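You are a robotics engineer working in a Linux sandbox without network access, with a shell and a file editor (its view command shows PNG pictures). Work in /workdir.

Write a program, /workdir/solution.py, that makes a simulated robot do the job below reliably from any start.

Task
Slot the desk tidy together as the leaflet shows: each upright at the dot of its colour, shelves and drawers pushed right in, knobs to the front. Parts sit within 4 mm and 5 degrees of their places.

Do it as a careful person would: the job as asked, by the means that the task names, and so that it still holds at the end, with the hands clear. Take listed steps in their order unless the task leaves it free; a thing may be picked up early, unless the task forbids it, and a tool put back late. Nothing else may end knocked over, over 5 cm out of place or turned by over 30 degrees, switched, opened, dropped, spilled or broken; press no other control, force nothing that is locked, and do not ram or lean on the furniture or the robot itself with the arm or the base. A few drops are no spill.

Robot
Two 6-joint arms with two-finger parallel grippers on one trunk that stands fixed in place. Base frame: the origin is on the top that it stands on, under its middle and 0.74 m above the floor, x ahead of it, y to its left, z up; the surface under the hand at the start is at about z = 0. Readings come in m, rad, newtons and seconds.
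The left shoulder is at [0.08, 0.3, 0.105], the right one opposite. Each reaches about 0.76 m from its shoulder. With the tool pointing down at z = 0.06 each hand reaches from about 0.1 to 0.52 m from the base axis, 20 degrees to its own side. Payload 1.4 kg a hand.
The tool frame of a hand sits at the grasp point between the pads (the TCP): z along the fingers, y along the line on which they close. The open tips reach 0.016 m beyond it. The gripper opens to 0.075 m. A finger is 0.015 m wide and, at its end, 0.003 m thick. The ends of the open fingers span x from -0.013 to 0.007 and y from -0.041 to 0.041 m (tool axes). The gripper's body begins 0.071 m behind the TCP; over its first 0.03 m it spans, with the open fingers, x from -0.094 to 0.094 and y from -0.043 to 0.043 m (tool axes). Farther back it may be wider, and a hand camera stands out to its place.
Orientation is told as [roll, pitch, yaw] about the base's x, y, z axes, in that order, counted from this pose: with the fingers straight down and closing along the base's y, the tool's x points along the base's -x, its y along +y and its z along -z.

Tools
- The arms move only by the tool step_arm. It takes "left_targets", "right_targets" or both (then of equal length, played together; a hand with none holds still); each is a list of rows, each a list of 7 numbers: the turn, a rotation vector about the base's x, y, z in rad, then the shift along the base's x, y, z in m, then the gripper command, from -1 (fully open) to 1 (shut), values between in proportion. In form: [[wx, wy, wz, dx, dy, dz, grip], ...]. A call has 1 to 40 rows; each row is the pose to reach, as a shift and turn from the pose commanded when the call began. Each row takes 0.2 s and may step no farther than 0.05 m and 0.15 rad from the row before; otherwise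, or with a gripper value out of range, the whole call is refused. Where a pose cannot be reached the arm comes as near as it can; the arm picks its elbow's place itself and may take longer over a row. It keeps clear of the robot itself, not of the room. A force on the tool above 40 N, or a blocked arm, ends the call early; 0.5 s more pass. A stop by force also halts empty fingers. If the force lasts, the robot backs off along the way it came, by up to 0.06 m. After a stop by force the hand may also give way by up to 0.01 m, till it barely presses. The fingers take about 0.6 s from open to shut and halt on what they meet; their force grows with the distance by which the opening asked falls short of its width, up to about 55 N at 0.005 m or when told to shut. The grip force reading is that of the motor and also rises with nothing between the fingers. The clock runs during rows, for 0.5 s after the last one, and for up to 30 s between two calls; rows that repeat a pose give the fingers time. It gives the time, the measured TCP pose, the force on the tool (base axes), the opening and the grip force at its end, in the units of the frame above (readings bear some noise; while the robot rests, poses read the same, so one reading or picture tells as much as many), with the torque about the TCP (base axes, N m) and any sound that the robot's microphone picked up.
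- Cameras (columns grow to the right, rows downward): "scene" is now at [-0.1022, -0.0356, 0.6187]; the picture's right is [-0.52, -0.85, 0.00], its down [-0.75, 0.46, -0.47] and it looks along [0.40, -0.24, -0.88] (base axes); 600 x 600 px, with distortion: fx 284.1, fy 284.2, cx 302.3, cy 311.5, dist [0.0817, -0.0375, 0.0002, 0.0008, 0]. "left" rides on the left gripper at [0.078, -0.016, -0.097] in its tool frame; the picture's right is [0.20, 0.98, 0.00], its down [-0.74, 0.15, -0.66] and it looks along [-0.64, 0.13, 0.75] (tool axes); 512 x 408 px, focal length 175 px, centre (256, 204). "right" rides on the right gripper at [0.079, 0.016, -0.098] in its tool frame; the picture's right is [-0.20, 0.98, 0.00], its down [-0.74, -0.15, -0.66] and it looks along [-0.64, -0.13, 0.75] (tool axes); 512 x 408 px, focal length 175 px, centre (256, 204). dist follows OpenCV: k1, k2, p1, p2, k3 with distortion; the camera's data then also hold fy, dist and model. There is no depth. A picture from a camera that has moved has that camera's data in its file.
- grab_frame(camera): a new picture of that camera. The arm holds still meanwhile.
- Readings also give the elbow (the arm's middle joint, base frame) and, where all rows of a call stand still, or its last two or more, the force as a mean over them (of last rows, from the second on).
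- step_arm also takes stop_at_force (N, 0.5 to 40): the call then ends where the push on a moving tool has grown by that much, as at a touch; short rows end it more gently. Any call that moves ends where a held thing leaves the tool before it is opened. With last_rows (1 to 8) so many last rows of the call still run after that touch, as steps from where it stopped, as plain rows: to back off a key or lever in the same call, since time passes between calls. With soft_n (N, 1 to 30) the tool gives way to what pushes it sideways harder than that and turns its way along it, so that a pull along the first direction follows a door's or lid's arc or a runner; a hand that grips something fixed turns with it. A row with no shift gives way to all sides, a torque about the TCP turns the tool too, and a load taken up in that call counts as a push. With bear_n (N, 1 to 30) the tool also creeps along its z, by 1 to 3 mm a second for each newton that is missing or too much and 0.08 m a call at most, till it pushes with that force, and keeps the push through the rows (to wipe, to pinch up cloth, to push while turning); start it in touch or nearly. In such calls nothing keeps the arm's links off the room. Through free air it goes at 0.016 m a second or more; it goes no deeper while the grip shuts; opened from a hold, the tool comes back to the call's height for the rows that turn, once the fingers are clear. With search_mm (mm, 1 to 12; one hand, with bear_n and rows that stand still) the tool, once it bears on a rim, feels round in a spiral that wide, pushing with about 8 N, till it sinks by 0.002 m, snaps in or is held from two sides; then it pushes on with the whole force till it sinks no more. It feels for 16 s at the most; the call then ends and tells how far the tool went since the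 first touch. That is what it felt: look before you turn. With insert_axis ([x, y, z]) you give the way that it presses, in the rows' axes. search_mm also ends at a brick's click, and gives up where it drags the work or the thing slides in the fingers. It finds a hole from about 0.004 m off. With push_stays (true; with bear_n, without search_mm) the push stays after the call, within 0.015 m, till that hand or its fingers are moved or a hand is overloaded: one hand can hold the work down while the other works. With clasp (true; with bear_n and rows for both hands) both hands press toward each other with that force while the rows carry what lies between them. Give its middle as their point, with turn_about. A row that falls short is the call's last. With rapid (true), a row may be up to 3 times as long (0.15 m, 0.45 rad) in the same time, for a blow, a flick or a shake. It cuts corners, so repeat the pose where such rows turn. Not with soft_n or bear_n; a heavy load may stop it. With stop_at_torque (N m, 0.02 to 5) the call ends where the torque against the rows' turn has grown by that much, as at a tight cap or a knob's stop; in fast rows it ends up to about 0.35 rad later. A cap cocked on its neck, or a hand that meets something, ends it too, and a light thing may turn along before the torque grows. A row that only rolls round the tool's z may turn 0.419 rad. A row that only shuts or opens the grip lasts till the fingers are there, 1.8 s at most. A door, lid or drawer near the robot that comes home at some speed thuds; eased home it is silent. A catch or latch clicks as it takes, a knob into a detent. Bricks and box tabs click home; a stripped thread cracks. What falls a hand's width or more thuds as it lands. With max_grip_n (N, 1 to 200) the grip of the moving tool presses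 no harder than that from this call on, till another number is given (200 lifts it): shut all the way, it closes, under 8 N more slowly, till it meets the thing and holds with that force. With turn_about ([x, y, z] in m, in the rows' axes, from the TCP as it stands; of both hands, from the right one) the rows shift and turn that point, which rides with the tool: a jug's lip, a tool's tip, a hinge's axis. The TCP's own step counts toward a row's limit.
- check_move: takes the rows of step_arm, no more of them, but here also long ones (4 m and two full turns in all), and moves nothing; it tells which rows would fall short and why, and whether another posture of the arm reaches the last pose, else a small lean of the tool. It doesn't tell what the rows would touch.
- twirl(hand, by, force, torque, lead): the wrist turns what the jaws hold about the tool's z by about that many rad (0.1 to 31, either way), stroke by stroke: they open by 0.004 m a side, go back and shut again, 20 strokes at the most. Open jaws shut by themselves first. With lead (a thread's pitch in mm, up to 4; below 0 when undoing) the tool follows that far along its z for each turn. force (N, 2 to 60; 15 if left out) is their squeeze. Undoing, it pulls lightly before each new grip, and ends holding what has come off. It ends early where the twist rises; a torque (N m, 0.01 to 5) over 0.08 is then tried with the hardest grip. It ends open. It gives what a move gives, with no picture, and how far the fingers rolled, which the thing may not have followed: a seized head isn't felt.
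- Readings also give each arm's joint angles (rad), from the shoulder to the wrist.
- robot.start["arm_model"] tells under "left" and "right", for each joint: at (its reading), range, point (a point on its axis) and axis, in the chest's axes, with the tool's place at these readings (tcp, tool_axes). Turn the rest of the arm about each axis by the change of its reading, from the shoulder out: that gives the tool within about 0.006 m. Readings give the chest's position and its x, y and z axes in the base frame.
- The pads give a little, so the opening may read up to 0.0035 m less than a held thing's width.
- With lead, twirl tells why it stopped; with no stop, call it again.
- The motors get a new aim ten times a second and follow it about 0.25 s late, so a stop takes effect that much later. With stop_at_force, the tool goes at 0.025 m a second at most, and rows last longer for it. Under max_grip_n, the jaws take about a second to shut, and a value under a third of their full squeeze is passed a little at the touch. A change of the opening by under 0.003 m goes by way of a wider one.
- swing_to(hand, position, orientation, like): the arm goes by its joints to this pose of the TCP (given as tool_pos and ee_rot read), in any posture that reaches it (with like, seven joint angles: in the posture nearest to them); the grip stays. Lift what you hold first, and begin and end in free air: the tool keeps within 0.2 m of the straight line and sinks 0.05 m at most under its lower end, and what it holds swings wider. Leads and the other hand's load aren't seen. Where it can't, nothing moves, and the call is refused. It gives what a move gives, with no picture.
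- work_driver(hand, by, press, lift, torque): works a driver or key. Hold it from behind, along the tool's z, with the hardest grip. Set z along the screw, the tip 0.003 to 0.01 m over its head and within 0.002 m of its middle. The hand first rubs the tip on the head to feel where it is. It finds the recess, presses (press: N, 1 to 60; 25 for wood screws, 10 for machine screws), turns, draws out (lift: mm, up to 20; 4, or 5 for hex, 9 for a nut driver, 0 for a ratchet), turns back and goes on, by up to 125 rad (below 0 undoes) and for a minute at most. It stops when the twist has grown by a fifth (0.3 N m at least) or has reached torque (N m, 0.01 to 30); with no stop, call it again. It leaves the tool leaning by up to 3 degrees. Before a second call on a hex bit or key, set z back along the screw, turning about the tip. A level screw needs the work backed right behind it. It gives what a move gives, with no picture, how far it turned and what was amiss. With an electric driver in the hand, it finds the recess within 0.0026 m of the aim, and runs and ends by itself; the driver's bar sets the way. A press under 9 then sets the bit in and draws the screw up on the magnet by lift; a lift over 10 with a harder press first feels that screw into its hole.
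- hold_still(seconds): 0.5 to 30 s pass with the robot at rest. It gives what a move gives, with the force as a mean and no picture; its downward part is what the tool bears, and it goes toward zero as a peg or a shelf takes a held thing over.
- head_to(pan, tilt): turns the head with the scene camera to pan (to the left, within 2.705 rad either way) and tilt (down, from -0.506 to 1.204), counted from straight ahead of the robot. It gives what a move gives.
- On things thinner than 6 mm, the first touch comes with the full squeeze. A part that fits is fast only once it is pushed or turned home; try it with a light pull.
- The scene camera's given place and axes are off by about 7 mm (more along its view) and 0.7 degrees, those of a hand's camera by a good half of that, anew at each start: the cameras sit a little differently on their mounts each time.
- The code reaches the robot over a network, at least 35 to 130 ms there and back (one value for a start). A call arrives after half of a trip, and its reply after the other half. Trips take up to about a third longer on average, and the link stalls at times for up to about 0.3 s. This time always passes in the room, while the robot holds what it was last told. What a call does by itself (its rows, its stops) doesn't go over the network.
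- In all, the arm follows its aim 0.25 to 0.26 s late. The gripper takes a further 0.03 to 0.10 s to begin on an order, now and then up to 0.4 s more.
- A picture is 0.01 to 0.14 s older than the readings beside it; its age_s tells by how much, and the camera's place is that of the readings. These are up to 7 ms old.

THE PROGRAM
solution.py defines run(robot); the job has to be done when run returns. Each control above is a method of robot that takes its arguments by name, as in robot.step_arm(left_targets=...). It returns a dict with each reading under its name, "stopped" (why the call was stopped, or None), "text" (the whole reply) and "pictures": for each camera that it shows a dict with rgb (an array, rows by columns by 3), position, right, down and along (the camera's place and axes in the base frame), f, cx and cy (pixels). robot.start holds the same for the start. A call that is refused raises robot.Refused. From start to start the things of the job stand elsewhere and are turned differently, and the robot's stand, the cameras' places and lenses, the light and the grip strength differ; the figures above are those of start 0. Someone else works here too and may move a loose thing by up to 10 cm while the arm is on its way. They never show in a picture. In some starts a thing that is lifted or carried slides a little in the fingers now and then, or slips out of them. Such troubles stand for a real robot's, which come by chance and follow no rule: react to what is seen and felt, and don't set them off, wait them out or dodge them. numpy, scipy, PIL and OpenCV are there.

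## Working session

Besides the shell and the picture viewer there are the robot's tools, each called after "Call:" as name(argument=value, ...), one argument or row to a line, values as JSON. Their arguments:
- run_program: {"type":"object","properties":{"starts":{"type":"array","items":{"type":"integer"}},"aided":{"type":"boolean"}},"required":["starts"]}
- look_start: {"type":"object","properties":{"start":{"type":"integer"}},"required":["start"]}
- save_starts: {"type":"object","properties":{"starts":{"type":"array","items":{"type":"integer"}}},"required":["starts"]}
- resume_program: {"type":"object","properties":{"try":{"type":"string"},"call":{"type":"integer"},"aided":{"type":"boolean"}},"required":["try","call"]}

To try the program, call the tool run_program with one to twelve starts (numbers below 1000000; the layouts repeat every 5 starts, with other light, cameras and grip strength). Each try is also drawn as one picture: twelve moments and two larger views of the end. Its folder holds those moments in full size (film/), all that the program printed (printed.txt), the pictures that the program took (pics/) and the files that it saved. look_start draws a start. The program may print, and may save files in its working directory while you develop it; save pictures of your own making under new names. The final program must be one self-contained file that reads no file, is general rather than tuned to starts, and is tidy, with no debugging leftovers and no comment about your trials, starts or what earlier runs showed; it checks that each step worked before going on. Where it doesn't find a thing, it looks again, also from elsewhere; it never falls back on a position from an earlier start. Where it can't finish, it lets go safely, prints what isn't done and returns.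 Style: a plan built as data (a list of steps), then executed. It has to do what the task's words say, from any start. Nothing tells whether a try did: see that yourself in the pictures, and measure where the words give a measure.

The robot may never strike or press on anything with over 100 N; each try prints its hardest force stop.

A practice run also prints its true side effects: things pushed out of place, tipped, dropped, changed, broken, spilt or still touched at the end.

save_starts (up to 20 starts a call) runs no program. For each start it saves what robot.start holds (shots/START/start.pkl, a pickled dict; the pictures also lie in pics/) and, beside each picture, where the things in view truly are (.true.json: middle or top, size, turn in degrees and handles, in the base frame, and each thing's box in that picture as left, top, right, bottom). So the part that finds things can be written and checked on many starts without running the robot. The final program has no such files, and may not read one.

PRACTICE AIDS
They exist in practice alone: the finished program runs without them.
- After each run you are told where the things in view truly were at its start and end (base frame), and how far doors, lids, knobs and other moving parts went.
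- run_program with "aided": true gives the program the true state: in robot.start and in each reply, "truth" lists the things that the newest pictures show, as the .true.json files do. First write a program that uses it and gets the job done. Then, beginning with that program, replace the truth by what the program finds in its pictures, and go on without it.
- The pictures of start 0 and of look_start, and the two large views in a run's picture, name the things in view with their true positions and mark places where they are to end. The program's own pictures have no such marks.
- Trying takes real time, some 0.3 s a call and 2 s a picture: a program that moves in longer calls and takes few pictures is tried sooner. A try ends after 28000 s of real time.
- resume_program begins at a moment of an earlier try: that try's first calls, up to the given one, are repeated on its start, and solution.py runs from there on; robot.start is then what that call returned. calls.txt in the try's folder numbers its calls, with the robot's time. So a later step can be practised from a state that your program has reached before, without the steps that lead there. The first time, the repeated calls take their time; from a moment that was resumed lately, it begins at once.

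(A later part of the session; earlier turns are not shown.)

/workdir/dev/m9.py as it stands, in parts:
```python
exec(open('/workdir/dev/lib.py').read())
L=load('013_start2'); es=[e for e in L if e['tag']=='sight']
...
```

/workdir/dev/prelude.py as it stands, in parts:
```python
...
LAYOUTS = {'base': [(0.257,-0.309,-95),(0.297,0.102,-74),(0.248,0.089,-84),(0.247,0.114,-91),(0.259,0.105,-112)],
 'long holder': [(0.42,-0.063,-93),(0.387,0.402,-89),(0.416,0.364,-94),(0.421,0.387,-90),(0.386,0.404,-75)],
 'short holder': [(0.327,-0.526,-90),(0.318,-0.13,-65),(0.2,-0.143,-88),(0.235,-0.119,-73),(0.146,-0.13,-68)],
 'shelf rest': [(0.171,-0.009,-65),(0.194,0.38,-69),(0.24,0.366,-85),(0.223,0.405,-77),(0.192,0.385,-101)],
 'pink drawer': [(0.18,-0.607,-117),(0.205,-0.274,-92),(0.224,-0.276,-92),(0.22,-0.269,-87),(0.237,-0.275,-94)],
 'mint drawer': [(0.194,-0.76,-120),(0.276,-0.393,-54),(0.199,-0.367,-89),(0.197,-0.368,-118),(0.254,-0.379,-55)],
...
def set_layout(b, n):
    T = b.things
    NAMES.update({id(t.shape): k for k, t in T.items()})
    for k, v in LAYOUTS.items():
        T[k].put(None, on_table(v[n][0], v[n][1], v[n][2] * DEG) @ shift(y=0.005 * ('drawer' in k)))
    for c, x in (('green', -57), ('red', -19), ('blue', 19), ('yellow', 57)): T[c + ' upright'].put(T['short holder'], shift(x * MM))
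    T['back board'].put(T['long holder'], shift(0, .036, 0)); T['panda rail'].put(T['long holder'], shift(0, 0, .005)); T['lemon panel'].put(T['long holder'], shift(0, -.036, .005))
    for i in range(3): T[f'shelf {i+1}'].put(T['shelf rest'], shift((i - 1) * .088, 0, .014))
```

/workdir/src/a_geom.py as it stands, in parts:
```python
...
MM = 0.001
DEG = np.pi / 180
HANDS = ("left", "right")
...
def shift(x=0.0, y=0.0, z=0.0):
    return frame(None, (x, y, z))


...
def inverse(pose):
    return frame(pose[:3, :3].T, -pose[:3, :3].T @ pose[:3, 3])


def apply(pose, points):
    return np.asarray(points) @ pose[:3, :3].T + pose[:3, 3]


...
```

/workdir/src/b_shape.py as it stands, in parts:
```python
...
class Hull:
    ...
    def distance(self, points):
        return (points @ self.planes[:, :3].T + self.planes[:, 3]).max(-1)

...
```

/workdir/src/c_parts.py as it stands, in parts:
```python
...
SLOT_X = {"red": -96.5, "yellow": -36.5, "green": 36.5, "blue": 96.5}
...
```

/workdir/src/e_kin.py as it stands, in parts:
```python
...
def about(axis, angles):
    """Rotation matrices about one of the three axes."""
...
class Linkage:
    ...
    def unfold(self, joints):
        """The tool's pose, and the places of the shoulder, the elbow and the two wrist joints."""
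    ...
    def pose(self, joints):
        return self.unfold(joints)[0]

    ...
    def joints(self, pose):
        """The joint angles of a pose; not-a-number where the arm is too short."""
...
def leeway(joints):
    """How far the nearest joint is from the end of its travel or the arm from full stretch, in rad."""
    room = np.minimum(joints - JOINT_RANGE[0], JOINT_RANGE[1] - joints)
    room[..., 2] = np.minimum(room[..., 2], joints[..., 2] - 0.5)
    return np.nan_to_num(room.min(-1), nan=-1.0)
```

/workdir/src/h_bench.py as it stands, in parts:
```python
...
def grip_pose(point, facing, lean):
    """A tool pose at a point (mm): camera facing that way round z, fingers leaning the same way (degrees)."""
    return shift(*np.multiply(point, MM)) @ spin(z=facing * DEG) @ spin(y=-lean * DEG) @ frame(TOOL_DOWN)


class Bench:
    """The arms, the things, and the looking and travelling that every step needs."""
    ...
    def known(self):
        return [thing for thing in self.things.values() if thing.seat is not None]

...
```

View /workdir/v/a.png

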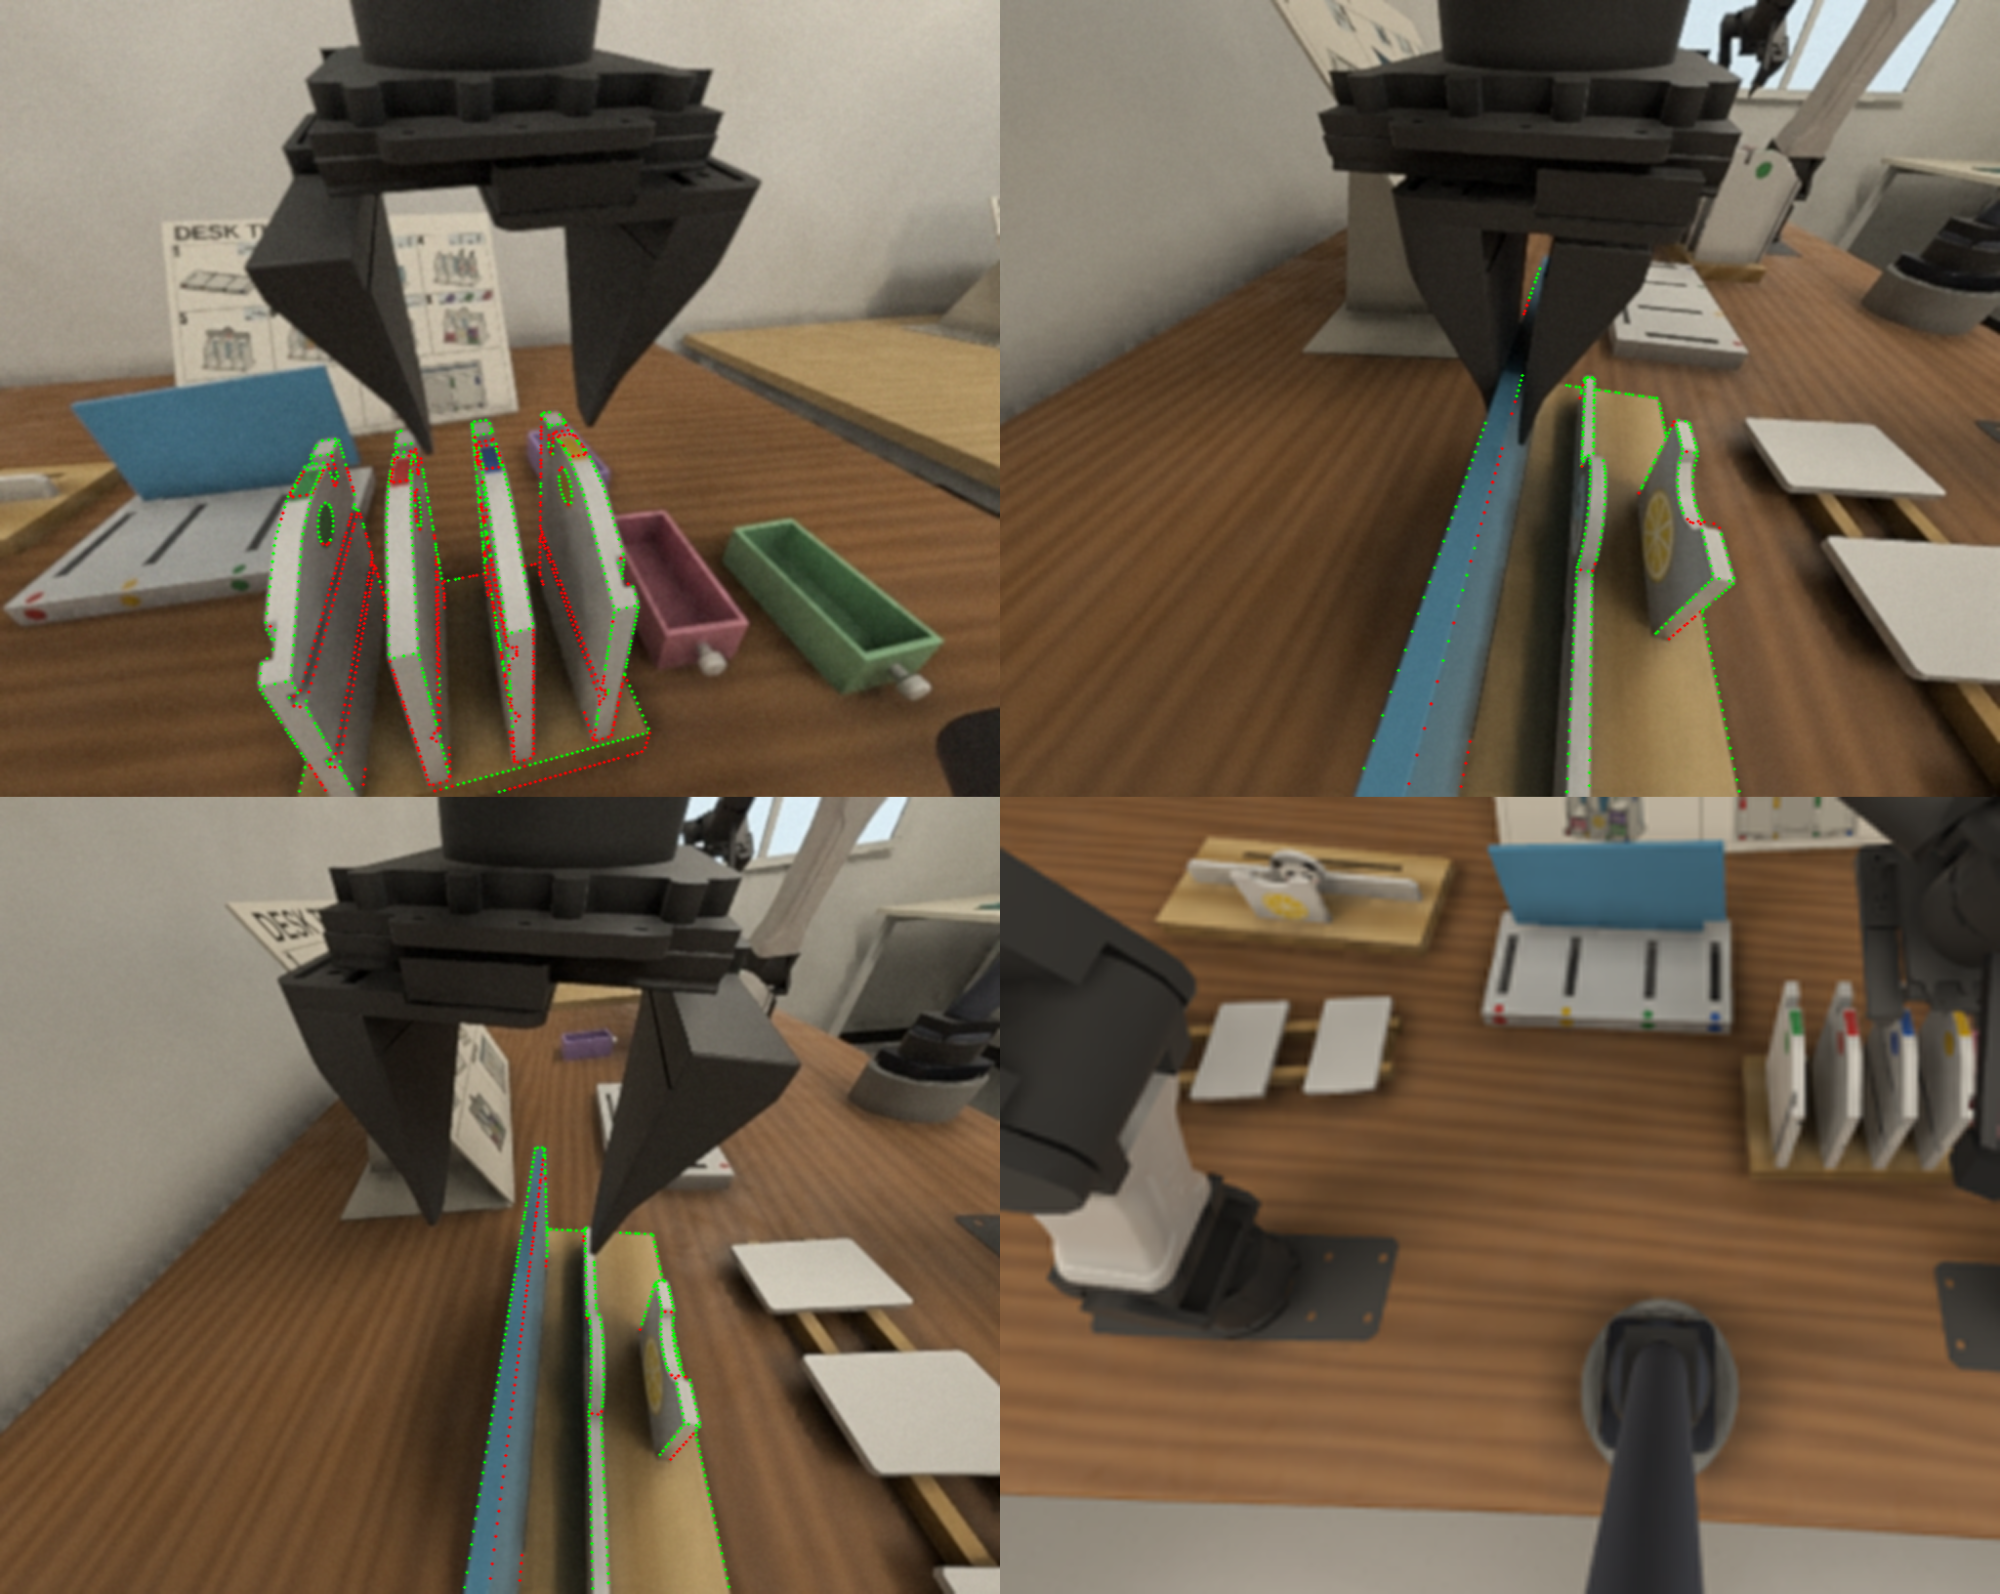

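```bash
cd /workdir; cat > dev/p1.py <<'E'
exec(open('/workdir/dev/lib.py').read())
b=Bench(FakeRobot); T=b.things
def both(f): return f(0)+f(180)
GR={'board':[grip_pose((x*(1 if f==0 else -1),0,104),f,l) for f in (0,180) for x,l in ((-20,0),(-20,10),(-20,20),(-20,30),(-20,40))],
 'upright':[grip_pose((0,y,z),90,l) for y,z,l in ((-8,124,0),(-8,122,12),(-12,118,25),(-15,115,37),(-20,110,50),(-25,105,62))]+[grip_pose((0,8,126),-90,l) for l in (0,15,30)],
 'rail':[grip_pose((0,0,z),f,l) for f in (0,180) for z,l in ((47,0),(47,15),(45,30),(45,45),(45,55))],
 'panel':[grip_pose((x*(1 if f==0 else -1),0,z),f,l) for f in (0,180) for x,z,l in ((-22,68,0),(-10,60,15),(0,56,25),(0,56,35))],
 'shelf':[grip_pose((0,-36,z),90,l) for z,l in ((6,10),(6,20),(6,30))],
 'drawer':[grip_pose((0,-34,z),90,l) for z,l in ((22,10),(22,20),(22,30))]}
S=lambda x=0,y=0,z=0: shift(x*MM,y*MM,z*MM)
steps=[('back board','board',[S(y=45.3),S(y=45.3,z=22)])]
steps+=[(c+' upright','upright',[S(x),S(x,z=22)]) for c,x in SLOT_X.items()]
steps+=[('panda rail','rail',[S(0,25,120),S(0,25,156)]),('lemon panel','panel',[S(0,-39.3,45),S(0,-39.3,132)])]
for n,x,z in ((1,-66.5,57.8),(2,66.5,57.8),(3,66.5,102.3)): steps+=[(f'shelf {n}','shelf',[S(x,-103,z),S(x,-60,z)])]
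for n,x,z in (('pink',-66.5,20),('mint',66.5,20),('purple',66.5,63.5)): steps+=[(f'{n} drawer','drawer',[S(x,-103,z),S(x,-60,z)])]
xs,ys,ws=np.meshgrid(np.arange(.22,.46,.01),np.arange(-.45,.25,.01),np.arange(-130,-20,5),indexing='ij')
B=np.zeros(xs.shape+(4,4)); B[...,:3,:3]=about(2,ws*DEG); B[...,0,3]=xs; B[...,1,3]=ys; B[...,3,3]=1
for n in range(5):
    set_layout(b,n); per=[]
    for name,kind,poses in steps:
        best=np.full(xs.shape,-1.)
        for h in HANDS:
            L=b.arms[h].link
            for G in GR[kind]:
                pk=min(leeway(L.joints(T[name].pose@S(z=dz)@G)) for dz in (0,22))
                if pk<0.03: continue
                best=np.maximum(best,np.minimum(pk+0.1,np.min([leeway(L.joints(B@(p@G))) for p in poses],axis=0)))
        per.append(best)
    per=np.array(per); m=per.min(0)
    print('layout',n,LAYOUTS['base'][n],'per-step best',per.reshape(len(per),-1).max(1).round(2))
    for w in (-110,-90,-75,-60,-45):
        k=list(np.arange(-130,-20,5)).index(w); mm=m[:,:,k]; i,j=np.unravel_index(mm.argmax(),mm.shape)
        print('  yaw',w,'best',mm.max().round(2),xs[i,j,k].round(2),ys[i,j,k].round(2),'n>0.1',(mm>0.1).sum(),per[:,i,j,k].round(2))
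E
python3 dev/p1.py
```

```text
layout 0 (0.257, -0.309, -95) per-step best [0.57 0.93 0.89 0.82 0.92 0.86 0.65 0.88 0.85 0.63 0.91 0.86 0.34]
  yaw -110 best 0.34 0.33 -0.07 n>0.1 503 [0.57 0.39 0.46 0.54 0.56 0.78 0.58 0.38 0.48 0.35 0.46 0.57 0.34]
  yaw -90 best 0.34 0.27 0.02 n>0.1 635 [0.57 0.47 0.55 0.66 0.71 0.81 0.56 0.4  0.53 0.34 0.48 0.62 0.34]
  yaw -75 best 0.34 0.22 -0.01 n>0.1 741 [0.57 0.65 0.74 0.78 0.66 0.86 0.64 0.54 0.54 0.35 0.63 0.63 0.34]
  yaw -60 best 0.34 0.22 -0.07 n>0.1 861 [0.36 0.83 0.71 0.73 0.7  0.86 0.62 0.62 0.48 0.35 0.68 0.44 0.34]
  yaw -45 best 0.34 0.22 -0.1 n>0.1 885 [0.36 0.72 0.71 0.7  0.73 0.86 0.5  0.52 0.47 0.36 0.57 0.44 0.34]
layout 1 (0.297, 0.102, -74) per-step best [0.3  0.91 0.91 0.91 0.91 0.37 0.29 0.62 0.52 0.46 0.53 0.73 0.88]
  yaw -110 best -0.05 0.22 -0.02 n>0.1 0 [ 0.15 -0.02  0.11  0.17  0.16 -0.05  0.14  0.55  0.48  0.38  0.31  0.22  0.22]
  yaw -90 best 0.09 0.22 0.06 n>0.1 0 [0.19 0.15 0.33 0.44 0.48 0.09 0.17 0.41 0.45 0.28 0.34 0.55 0.38]
  yaw -75 best 0.13 0.22 0.06 n>0.1 54 [0.19 0.53 0.66 0.74 0.67 0.13 0.19 0.33 0.38 0.21 0.46 0.71 0.53]
  yaw -60 best 0.14 0.24 0.1 n>0.1 109 [0.21 0.69 0.66 0.76 0.83 0.14 0.19 0.15 0.28 0.2  0.47 0.73 0.76]
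  yaw -45 best 0.14 0.29 0.15 n>0.1 110 [0.21 0.69 0.69 0.8  0.84 0.14 0.2  0.16 0.29 0.19 0.44 0.73 0.88]
layout 2 (0.248, 0.089, -84) per-step best [0.25 0.48 0.45 0.51 0.47 0.37 0.29 0.65 0.61 0.49 0.57 0.55 0.72]
  yaw -110 best 0.08 0.22 -0.01 n>0.1 0 [0.08 0.2  0.09 0.3  0.16 0.17 0.19 0.58 0.5  0.39 0.31 0.22 0.22]
  yaw -90 best 0.17 0.22 0.05 n>0.1 109 [0.18 0.2  0.33 0.44 0.44 0.17 0.19 0.42 0.44 0.27 0.37 0.55 0.38]
  yaw -75 best 0.17 0.22 0.04 n>0.1 199 [0.18 0.48 0.45 0.51 0.47 0.17 0.2  0.32 0.36 0.19 0.5  0.55 0.51]
  yaw -60 best 0.17 0.23 0.18 n>0.1 242 [0.2  0.38 0.39 0.51 0.47 0.17 0.19 0.19 0.34 0.24 0.39 0.53 0.69]
  yaw -45 best 0.17 0.25 0.24 n>0.1 164 [0.2  0.38 0.39 0.51 0.47 0.17 0.19 0.2  0.35 0.24 0.37 0.47 0.69]
layout 3 (0.247, 0.114, -91) per-step best [0.23 0.73 0.75 0.81 0.74 0.37 0.29 0.69 0.62 0.48 0.56 0.54 0.94]
  yaw -110 best 0.02 0.3 -0.01 n>0.1 0 [0.03 0.02 0.21 0.31 0.33 0.03 0.17 0.69 0.52 0.45 0.34 0.5  0.36]
  yaw -90 best 0.18 0.22 0.05 n>0.1 73 [0.18 0.19 0.35 0.45 0.48 0.19 0.21 0.42 0.44 0.27 0.37 0.54 0.38]
  yaw -75 best 0.18 0.22 0.04 n>0.1 188 [0.18 0.58 0.58 0.78 0.66 0.19 0.21 0.32 0.36 0.19 0.5  0.54 0.51]
  yaw -60 best 0.18 0.23 0.18 n>0.1 242 [0.18 0.55 0.58 0.81 0.74 0.19 0.21 0.19 0.34 0.24 0.39 0.53 0.72]
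  yaw -45 best 0.18 0.25 0.24 n>0.1 164 [0.18 0.55 0.58 0.81 0.64 0.19 0.21 0.2  0.35 0.24 0.37 0.44 0.79]
layout 4 (0.259, 0.105, -112) per-step best [0.22 0.46 0.44 0.48 0.45 0.38 0.39 0.71 0.55 0.44 0.6  0.68 0.94]
  yaw -110 best 0.14 0.22 -0.11 n>0.1 58 [0.14 0.19 0.22 0.2  0.14 0.19 0.3  0.69 0.46 0.31 0.36 0.27 0.24]
  yaw -90 best 0.19 0.22 -0.01 n>0.1 300 [0.19 0.33 0.36 0.48 0.44 0.38 0.38 0.47 0.37 0.2  0.48 0.55 0.37]
  yaw -75 best 0.22 0.23 0.15 n>0.1 388 [0.22 0.3  0.36 0.48 0.45 0.27 0.3  0.26 0.44 0.26 0.37 0.64 0.52]
  yaw -60 best 0.22 0.27 0.22 n>0.1 352 [0.22 0.3  0.36 0.48 0.45 0.23 0.3  0.24 0.45 0.27 0.27 0.64 0.7 ]
  yaw -45 best 0.22 0.28 0.24 n>0.1 207 [0.22 0.3  0.36 0.48 0.45 0.29 0.3  0.27 0.44 0.26 0.39 0.65 0.78]
```

```bash
cd /workdir; cat > dev/p1.py <<'E'
exec(open('/workdir/dev/lib.py').read())
b=Bench(FakeRobot); T=b.things
sym=lambda rows:[grip_pose((x*(1 if f==0 else -1),0,z),f,l) for f in (0,180) for x,z,l in rows]
GR={'board':sym([(-45,108,l) for l in (0,12,25,38)]),
 'upright':[grip_pose((0,y,z),90,l) for y,z,l in ((-8,124,0),(-8,122,12),(-12,118,25),(-15,115,37),(-20,110,50),(-25,105,62))]+[grip_pose((0,8,126),-90,l) for l in (0,15,30)],
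 'rail':sym([(-60,30,l) for l in (0,15,30,45,55)]),
 'panel':sym(((-22,68,0),(-10,60,15),(0,56,25),(0,56,35))),
 'shelf':[grip_pose((0,-36,z),90,l) for z,l in ((6,5),(6,15),(6,25))],
 'drawer':[grip_pose((0,-34,z),90,l) for z,l in ((22,5),(22,15),(22,25))]}
S=lambda x=0,y=0,z=0: shift(x*MM,y*MM,z*MM)
steps=[('back board','board',[S(y=45.3),S(y=45.3,z=22)])]
steps+=[(c+' upright','upright',[S(x),S(x,z=22)]) for c,x in SLOT_X.items()]
steps+=[('panda rail','rail',[S(0,25,120),S(0,25,156)]),('lemon panel','panel',[S(0,-39.3,45),S(0,-39.3,132)])]
for n,x,z in ((1,-66.5,57.8),(2,66.5,57.8),(3,66.5,102.3)): steps+=[(f'shelf {n}','shelf',[S(x,-103,z),S(x,-60,z)])]
for n,x,z in (('pink',-66.5,20),('mint',66.5,20),('purple',66.5,63.5)): steps+=[(f'{n} drawer','drawer',[S(x,-103,z),S(x,-60,z)])]
X=np.arange(.22,.46,.01); Y=np.arange(-.45,.3,.01); W=np.arange(-130,-20,7.5)
xs,ys,ws=np.meshgrid(X,Y,W,indexing='ij')
B=np.zeros(xs.shape+(4,4)); B[...,:3,:3]=about(2,ws*DEG); B[...,0,3]=xs; B[...,1,3]=ys; B[...,3,3]=1
def room(a,P):
    q=a.link.joints(P); lw=leeway(q); pl=a.link.unfold(np.nan_to_num(q))[1]
    pts=np.concatenate([pl[...,2:,:],(pl[...,1:2,:]+pl[...,2:3,:])/2,(P@a.mount)[...,None,:3,3]],axis=-2)
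    d=np.hypot(pts[...,0]+0.22*np.maximum(pts[...,2]-.05,0),pts[...,1])-np.array([.085,.085,.085,.067])
    return np.minimum(lw,d.min(-1)*4)
foot=np.array([(x,y,10) for x in np.linspace(-111,111,9) for y in np.linspace(-58,58,5)]+[(x,y,10) for x in (-92,-66,-41,41,66,92) for y in (-80,-105,-130,-155)])*MM
for n in range(5):
    set_layout(b,n); per=[]
    P=np.einsum('...ij,kj->...ki',B[...,:3,:3],foot)+B[...,None,:3,3]
    gap=np.min([t.shape.hull.distance(apply(inverse(t.pose),P)).min(-1) for t in b.known() if t.carrier is None and t.name!='base'],axis=0)
    for name,kind,poses in steps:
        best=np.full(xs.shape,-1.)
        for h in HANDS:
            a=b.arms[h]
            for G in GR[kind]:
                pk=min(room(a,T[name].pose@S(z=dz)@G) for dz in (0,22))
                if pk<0.03: continue
                best=np.maximum(best,np.minimum(pk+0.1,np.min([room(a,B@(p@G)) for p in poses],axis=0)))
        per.append(best)
    per=np.array(per); m=np.where(gap>0.015,per.min(0),-1)
    print('layout',n,LAYOUTS['base'][n],'per-step best',per.reshape(len(per),-1).max(1).round(2))
    for k in range(1,len(W),1):
        mm=m[:,:,k]; i,j=np.unravel_index(mm.argmax(),mm.shape)
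        if mm.max()>0: print('  yaw',W[k],'best',mm.max().round(2),xs[i,j,k].round(2),ys[i,j,k].round(2),'n>0.1',(mm>0.1).sum(),per[:,i,j,k].round(2))
E
python3 dev/p1.py
```

```text
layout 0 (0.257, -0.309, -95) per-step best [ 0.5   0.93  0.89  0.82  0.92  0.92  0.65 -1.    0.27  0.46  0.94  0.76 -1.  ]
layout 1 (0.297, 0.102, -74) per-step best [0.25 0.85 0.91 0.72 0.91 0.31 0.38 0.59 0.54 0.51 0.57 0.74 0.83]
  yaw -92.5 best 0.07 0.29 0.09 n>0.1 0 [0.16 0.07 0.34 0.43 0.42 0.08 0.14 0.43 0.08 0.11 0.25 0.12 0.15]
  yaw -85.0 best 0.1 0.29 0.1 n>0.1 3 [0.17 0.32 0.43 0.49 0.46 0.1  0.14 0.35 0.12 0.15 0.28 0.11 0.15]
  yaw -77.5 best 0.13 0.29 0.09 n>0.1 27 [0.17 0.38 0.45 0.48 0.52 0.13 0.17 0.22 0.2  0.24 0.26 0.14 0.17]
  yaw -70.0 best 0.13 0.28 0.1 n>0.1 44 [0.18 0.33 0.48 0.47 0.54 0.13 0.18 0.14 0.26 0.26 0.2  0.16 0.2 ]
  yaw -62.5 best 0.13 0.28 0.12 n>0.1 40 [0.19 0.32 0.48 0.51 0.6  0.13 0.19 0.13 0.34 0.25 0.17 0.24 0.27]
  yaw -55.0 best 0.13 0.29 0.13 n>0.1 29 [0.19 0.36 0.51 0.59 0.72 0.13 0.19 0.16 0.41 0.24 0.15 0.37 0.35]
  yaw -47.5 best 0.13 0.3 0.12 n>0.1 20 [0.19 0.45 0.52 0.67 0.84 0.13 0.2  0.22 0.34 0.19 0.14 0.49 0.53]
  yaw -40.0 best 0.13 0.31 0.14 n>0.1 6 [0.19 0.47 0.59 0.72 0.83 0.13 0.2  0.18 0.29 0.18 0.22 0.62 0.63]
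  yaw -32.5 best 0.13 0.35 0.16 n>0.1 6 [0.18 0.51 0.65 0.67 0.67 0.13 0.2  0.21 0.3  0.14 0.4  0.74 0.71]
  yaw -25.0 best 0.12 0.36 0.18 n>0.1 3 [0.18 0.55 0.66 0.67 0.67 0.13 0.19 0.14 0.26 0.12 0.48 0.74 0.61]
layout 2 (0.248, 0.089, -84) per-step best [0.2  0.43 0.45 0.34 0.47 0.31 0.38 0.7  0.56 0.53 0.62 0.59 0.77]
  yaw -100.0 best 0.05 0.29 0.06 n>0.1 0 [0.13 0.2  0.22 0.3  0.38 0.05 0.19 0.45 0.05 0.08 0.23 0.11 0.14]
  yaw -92.5 best 0.08 0.29 0.09 n>0.1 0 [0.16 0.2  0.34 0.3  0.42 0.08 0.19 0.43 0.08 0.11 0.25 0.12 0.15]
  yaw -85.0 best 0.11 0.3 0.07 n>0.1 6 [0.14 0.36 0.39 0.33 0.47 0.11 0.19 0.28 0.17 0.21 0.33 0.13 0.17]
  yaw -77.5 best 0.14 0.29 0.08 n>0.1 21 [0.16 0.36 0.45 0.33 0.47 0.15 0.19 0.19 0.22 0.25 0.27 0.14 0.18]
  yaw -70.0 best 0.16 0.29 0.1 n>0.1 16 [0.17 0.36 0.45 0.33 0.47 0.16 0.19 0.17 0.3  0.25 0.22 0.2  0.24]
  yaw -62.5 best 0.17 0.3 0.11 n>0.1 7 [0.17 0.36 0.45 0.33 0.47 0.17 0.19 0.18 0.41 0.24 0.19 0.32 0.35]
  yaw -55.0 best 0.17 0.31 0.12 n>0.1 11 [0.17 0.39 0.45 0.33 0.47 0.17 0.19 0.23 0.39 0.22 0.19 0.45 0.44]
  yaw -47.5 best 0.17 0.33 0.12 n>0.1 11 [0.17 0.39 0.45 0.33 0.47 0.17 0.19 0.34 0.34 0.17 0.26 0.51 0.6 ]
  yaw -40.0 best 0.12 0.35 0.13 n>0.1 6 [0.16 0.39 0.45 0.28 0.47 0.17 0.19 0.29 0.3  0.12 0.32 0.51 0.77]
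  yaw -32.5 best 0.09 0.36 0.14 n>0.1 0 [0.16 0.39 0.45 0.28 0.47 0.17 0.19 0.19 0.26 0.09 0.44 0.51 0.72]
  yaw -25.0 best 0.04 0.37 0.15 n>0.1 0 [0.16 0.39 0.45 0.28 0.44 0.17 0.19 0.1  0.22 0.04 0.52 0.5  0.64]
layout 3 (0.247, 0.114, -91) per-step best [0.17 0.55 0.75 0.43 0.65 0.31 0.38 0.71 0.57 0.53 0.61 0.58 0.83]
  yaw -92.5 best 0.02 0.34 0.08 n>0.1 0 [0.08 0.28 0.48 0.38 0.58 0.02 0.21 0.51 0.27 0.28 0.32 0.29 0.32]
  yaw -85.0 best 0.1 0.29 0.1 n>0.1 1 [0.15 0.32 0.43 0.38 0.46 0.1  0.21 0.35 0.12 0.15 0.28 0.11 0.15]
  yaw -77.5 best 0.13 0.29 0.11 n>0.1 21 [0.15 0.32 0.42 0.38 0.51 0.13 0.21 0.28 0.18 0.22 0.33 0.14 0.18]
  yaw -70.0 best 0.15 0.28 0.12 n>0.1 36 [0.15 0.33 0.48 0.38 0.53 0.15 0.21 0.2  0.23 0.27 0.23 0.15 0.19]
  yaw -62.5 best 0.15 0.28 0.13 n>0.1 29 [0.15 0.31 0.5  0.39 0.6  0.16 0.21 0.16 0.33 0.26 0.2  0.23 0.27]
  yaw -55.0 best 0.15 0.29 0.14 n>0.1 15 [0.15 0.33 0.52 0.39 0.65 0.17 0.21 0.18 0.42 0.24 0.18 0.36 0.34]
  yaw -47.5 best 0.15 0.33 0.15 n>0.1 21 [0.15 0.43 0.56 0.38 0.65 0.19 0.21 0.36 0.38 0.21 0.23 0.49 0.56]
  yaw -40.0 best 0.15 0.31 0.15 n>0.1 22 [0.15 0.47 0.59 0.38 0.65 0.19 0.21 0.21 0.31 0.2  0.23 0.49 0.62]
  yaw -32.5 best 0.15 0.33 0.16 n>0.1 15 [0.15 0.51 0.64 0.38 0.62 0.19 0.21 0.15 0.27 0.16 0.32 0.49 0.73]
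  yaw -25.0 best 0.1 0.36 0.17 n>0.1 1 [0.15 0.5  0.58 0.37 0.62 0.19 0.21 0.12 0.24 0.1  0.51 0.47 0.63]
layout 4 (0.259, 0.105, -112) per-step best [0.2  0.44 0.44 0.3  0.45 0.23 0.39 0.72 0.54 0.42 0.63 0.69 0.83]
  yaw -107.5 best 0.01 0.33 0.02 n>0.1 0 [0.09 0.01 0.24 0.3  0.41 0.01 0.25 0.53 0.19 0.22 0.26 0.24 0.27]
  yaw -100.0 best 0.12 0.32 0.04 n>0.1 3 [0.15 0.25 0.36 0.3  0.45 0.12 0.3  0.46 0.16 0.2  0.31 0.18 0.22]
  yaw -92.5 best 0.15 0.31 0.06 n>0.1 35 [0.15 0.3  0.36 0.3  0.45 0.2  0.3  0.38 0.15 0.19 0.36 0.15 0.19]
  yaw -85.0 best 0.16 0.31 0.12 n>0.1 89 [0.16 0.21 0.36 0.3  0.45 0.18 0.3  0.45 0.2  0.24 0.29 0.22 0.25]
  yaw -77.5 best 0.19 0.3 0.15 n>0.1 147 [0.19 0.27 0.36 0.3  0.45 0.19 0.3  0.4  0.22 0.26 0.27 0.22 0.26]
  yaw -70.0 best 0.19 0.29 0.15 n>0.1 153 [0.19 0.26 0.36 0.3  0.45 0.2  0.32 0.32 0.25 0.29 0.26 0.21 0.24]
  yaw -62.5 best 0.2 0.28 0.15 n>0.1 124 [0.2  0.31 0.44 0.3  0.45 0.2  0.35 0.21 0.31 0.27 0.22 0.22 0.26]
  yaw -55.0 best 0.2 0.3 0.18 n>0.1 97 [0.2  0.35 0.36 0.3  0.45 0.2  0.35 0.3  0.45 0.27 0.26 0.37 0.36]
  yaw -47.5 best 0.2 0.31 0.19 n>0.1 88 [0.2  0.37 0.36 0.3  0.45 0.2  0.37 0.34 0.43 0.26 0.25 0.46 0.46]
  yaw -40.0 best 0.2 0.3 0.17 n>0.1 69 [0.2  0.37 0.44 0.3  0.45 0.2  0.39 0.22 0.33 0.23 0.21 0.55 0.55]
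  yaw -32.5 best 0.2 0.32 0.21 n>0.1 36 [0.2  0.42 0.36 0.3  0.39 0.2  0.39 0.26 0.35 0.23 0.32 0.66 0.66]
  yaw -25.0 best 0.16 0.35 0.2 n>0.1 10 [0.19 0.44 0.36 0.3  0.39 0.21 0.39 0.17 0.28 0.16 0.48 0.66 0.59]
```

```bash
cd /workdir; ls -la . src dev runs; wc -l src/* dev/*; cat dev/build.sh
```

```text
.:
total 92
drwxr-xr-x  9 agent agent  4096 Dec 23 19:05 .
drwxr-xr-x 22 root  root   4096 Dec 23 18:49 ..
drwxr-xr-x  2 agent agent  4096 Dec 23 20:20 dev
drwxr-xr-x  2 agent agent  4096 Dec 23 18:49 pics
drwxr-xr-x 14 agent agent  4096 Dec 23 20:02 runs
drwxr-xr-x 18 agent agent  4096 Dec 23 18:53 shots
-rw-r--r--  1 agent agent 56135 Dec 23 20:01 solution.py
drwxr-xr-x  2 agent agent  4096 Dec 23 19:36 src
drwxr-xr-x  3 agent agent  4096 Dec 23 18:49 start0
drwxr-xr-x  2 agent agent  4096 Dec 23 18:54 v

dev:
total 25704
drwxr-xr-x 2 agent agent     4096 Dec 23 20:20 .
drwxr-xr-x 9 agent agent     4096 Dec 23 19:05 ..
-rwxr-xr-x 1 agent agent       78 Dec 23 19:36 build.sh
-rw-r--r-- 1 agent agent  2389481 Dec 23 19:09 d007.pkl
-rw-r--r-- 1 agent agent      281 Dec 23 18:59 dry.py
-rw-r--r-- 1 agent agent     4736 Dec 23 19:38 e1.py
-rw-r--r-- 1 agent agent     6382 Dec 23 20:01 e2.py
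-rw-r--r-- 1 agent agent     1734 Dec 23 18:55 kin0.py
-rw-r--r-- 1 agent agent     2169 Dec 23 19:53 lib.py
-rw-r--r-- 1 agent agent 23594309 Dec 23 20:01 log.pkl
-rw-r--r-- 1 agent agent     1350 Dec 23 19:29 m1.py
-rw-r--r-- 1 agent agent      705 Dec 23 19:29 m2.py
-rw-r--r-- 1 agent agent      916 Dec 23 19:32 m3.py
-rw-r--r-- 1 agent agent     1466 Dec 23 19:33 m4.py
-rw-r--r-- 1 agent agent      623 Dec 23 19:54 m5.py
-rw-r--r-- 1 agent agent      465 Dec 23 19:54 m6.py
-rw-r--r-- 1 agent agent     1080 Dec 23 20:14 m7.py
-rw-r--r-- 1 agent agent      265 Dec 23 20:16 m8.py
-rw-r--r-- 1 agent agent      429 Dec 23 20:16 m9.py
-rw-r--r-- 1 agent agent      999 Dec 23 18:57 mont.py
-rw-r--r-- 1 agent agent     2084 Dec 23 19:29 mounts.pkl
-rw-r--r-- 1 agent agent     2969 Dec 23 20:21 p1.py
-rw-r--r-- 1 agent agent     3245 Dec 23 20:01 prelude.py
-rw-r--r-- 1 agent agent     2088 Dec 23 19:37 stub.py
-rw-r--r-- 1 agent agent      635 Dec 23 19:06 t1.py
-rw-r--r-- 1 agent agent      889 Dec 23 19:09 t2.py
-rw-r--r-- 1 agent agent     2601 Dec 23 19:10 t3.py
-rw-r--r-- 1 agent agent     1320 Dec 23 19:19 t4.py
-rw-r--r-- 1 agent agent      771 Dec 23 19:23 t5.py
-rw-r--r-- 1 agent agent     1413 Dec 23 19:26 t6.py
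-rw-r--r-- 1 agent agent      524 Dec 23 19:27 t7.py
-rw-r--r-- 1 agent agent     3582 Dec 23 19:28 t8.py
-rw-r--r-- 1 agent agent      808 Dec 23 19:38 t9.py
-rw-r--r-- 1 agent agent   169107 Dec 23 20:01 trace.pkl
-rw-r--r-- 1 agent agent     1706 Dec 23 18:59 x1.py
-rw-r--r-- 1 agent agent     1462 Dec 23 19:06 x2.py
-rw-r--r-- 1 agent agent     1764 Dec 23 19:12 x3.py
-rw-r--r-- 1 agent agent     1426 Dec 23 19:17 x4.py
-rw-r--r-- 1 agent agent     3376 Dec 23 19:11 xbase.py
-rw-r--r-- 1 agent agent     2068 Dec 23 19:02 zoom.py

runs:
total 56
drwxr-xr-x 14 agent agent 4096 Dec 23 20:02 .
drwxr-xr-x  9 agent agent 4096 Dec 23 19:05 ..
drwxr-xr-x  3 agent agent 4096 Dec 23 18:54 003_start2
drwxr-xr-x  4 agent agent 4096 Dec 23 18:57 004_start4
drwxr-xr-x  4 agent agent 4096 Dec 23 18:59 005_start4
drwxr-xr-x  4 agent agent 4096 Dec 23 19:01 006_start4
drwxr-xr-x  4 agent agent 4096 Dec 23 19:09 007_start3
drwxr-xr-x  4 agent agent 4096 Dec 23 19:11 008_start3
drwxr-xr-x  4 agent agent 4096 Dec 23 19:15 009_start3
drwxr-xr-x  4 agent agent 4096 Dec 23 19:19 010_start3
drwxr-xr-x  4 agent agent 4096 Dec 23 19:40 011_start3
drwxr-xr-x  4 agent agent 4096 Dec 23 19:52 012_start3
drwxr-xr-x  4 agent agent 4096 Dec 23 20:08 013_start2
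drwxr-xr-x  4 agent agent 4096 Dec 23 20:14 013_start3

src:
total 76
drwxr-xr-x 2 agent agent 4096 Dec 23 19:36 .
drwxr-xr-x 9 agent agent 4096 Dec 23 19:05 ..
-rw-r--r-- 1 agent agent 1947 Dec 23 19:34 a_geom.py
-rw-r--r-- 1 agent agent 9167 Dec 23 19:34 b_shape.py
-rw-r--r-- 1 agent agent 4772 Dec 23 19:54 c_parts.py
-rw-r--r-- 1 agent agent 9886 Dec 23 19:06 d_vision.py
-rw-r--r-- 1 agent agent 4236 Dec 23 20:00 e_kin.py
-rw-r--r-- 1 agent agent 5637 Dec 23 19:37 f_room.py
-rw-r--r-- 1 agent agent 6484 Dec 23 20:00 g_arm.py
-rw-r--r-- 1 agent agent 4379 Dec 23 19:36 h_bench.py
      80 src/a_geom.py
     194 src/b_shape.py
      98 src/c_parts.py
     180 src/d_vision.py
      82 src/e_kin.py
     119 src/f_room.py
     134 src/g_arm.py
      81 src/h_bench.py
       2 dev/build.sh
     312 dev/d007.pkl
       9 dev/dry.py
      82 dev/e1.py
     102 dev/e2.py
      35 dev/kin0.py
      38 dev/lib.py
    3413 dev/log.pkl
      26 dev/m1.py
      14 dev/m2.py
      16 dev/m3.py
      23 dev/m4.py
      12 dev/m5.py
       9 dev/m6.py
      19 dev/m7.py
       8 dev/m8.py
       9 dev/m9.py
      19 dev/mont.py
       7 dev/mounts.pkl
      42 dev/p1.py
      40 dev/prelude.py
      35 dev/stub.py
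      13 dev/t1.py
      16 dev/t2.py
      43 dev/t3.py
      21 dev/t4.py
      14 dev/t5.py
      27 dev/t6.py
      13 dev/t7.py
      70 dev/t8.py
      16 dev/t9.py
    2071 dev/trace.pkl
      31 dev/x1.py
      28 dev/x2.py
      30 dev/x3.py
      28 dev/x4.py
      50 dev/xbase.py
      40 dev/zoom.py
    7751 total
#!/bin/bash
cd /workdir; cat src/[a-y]_*.py dev/prelude.py "$@" > solution.py
```

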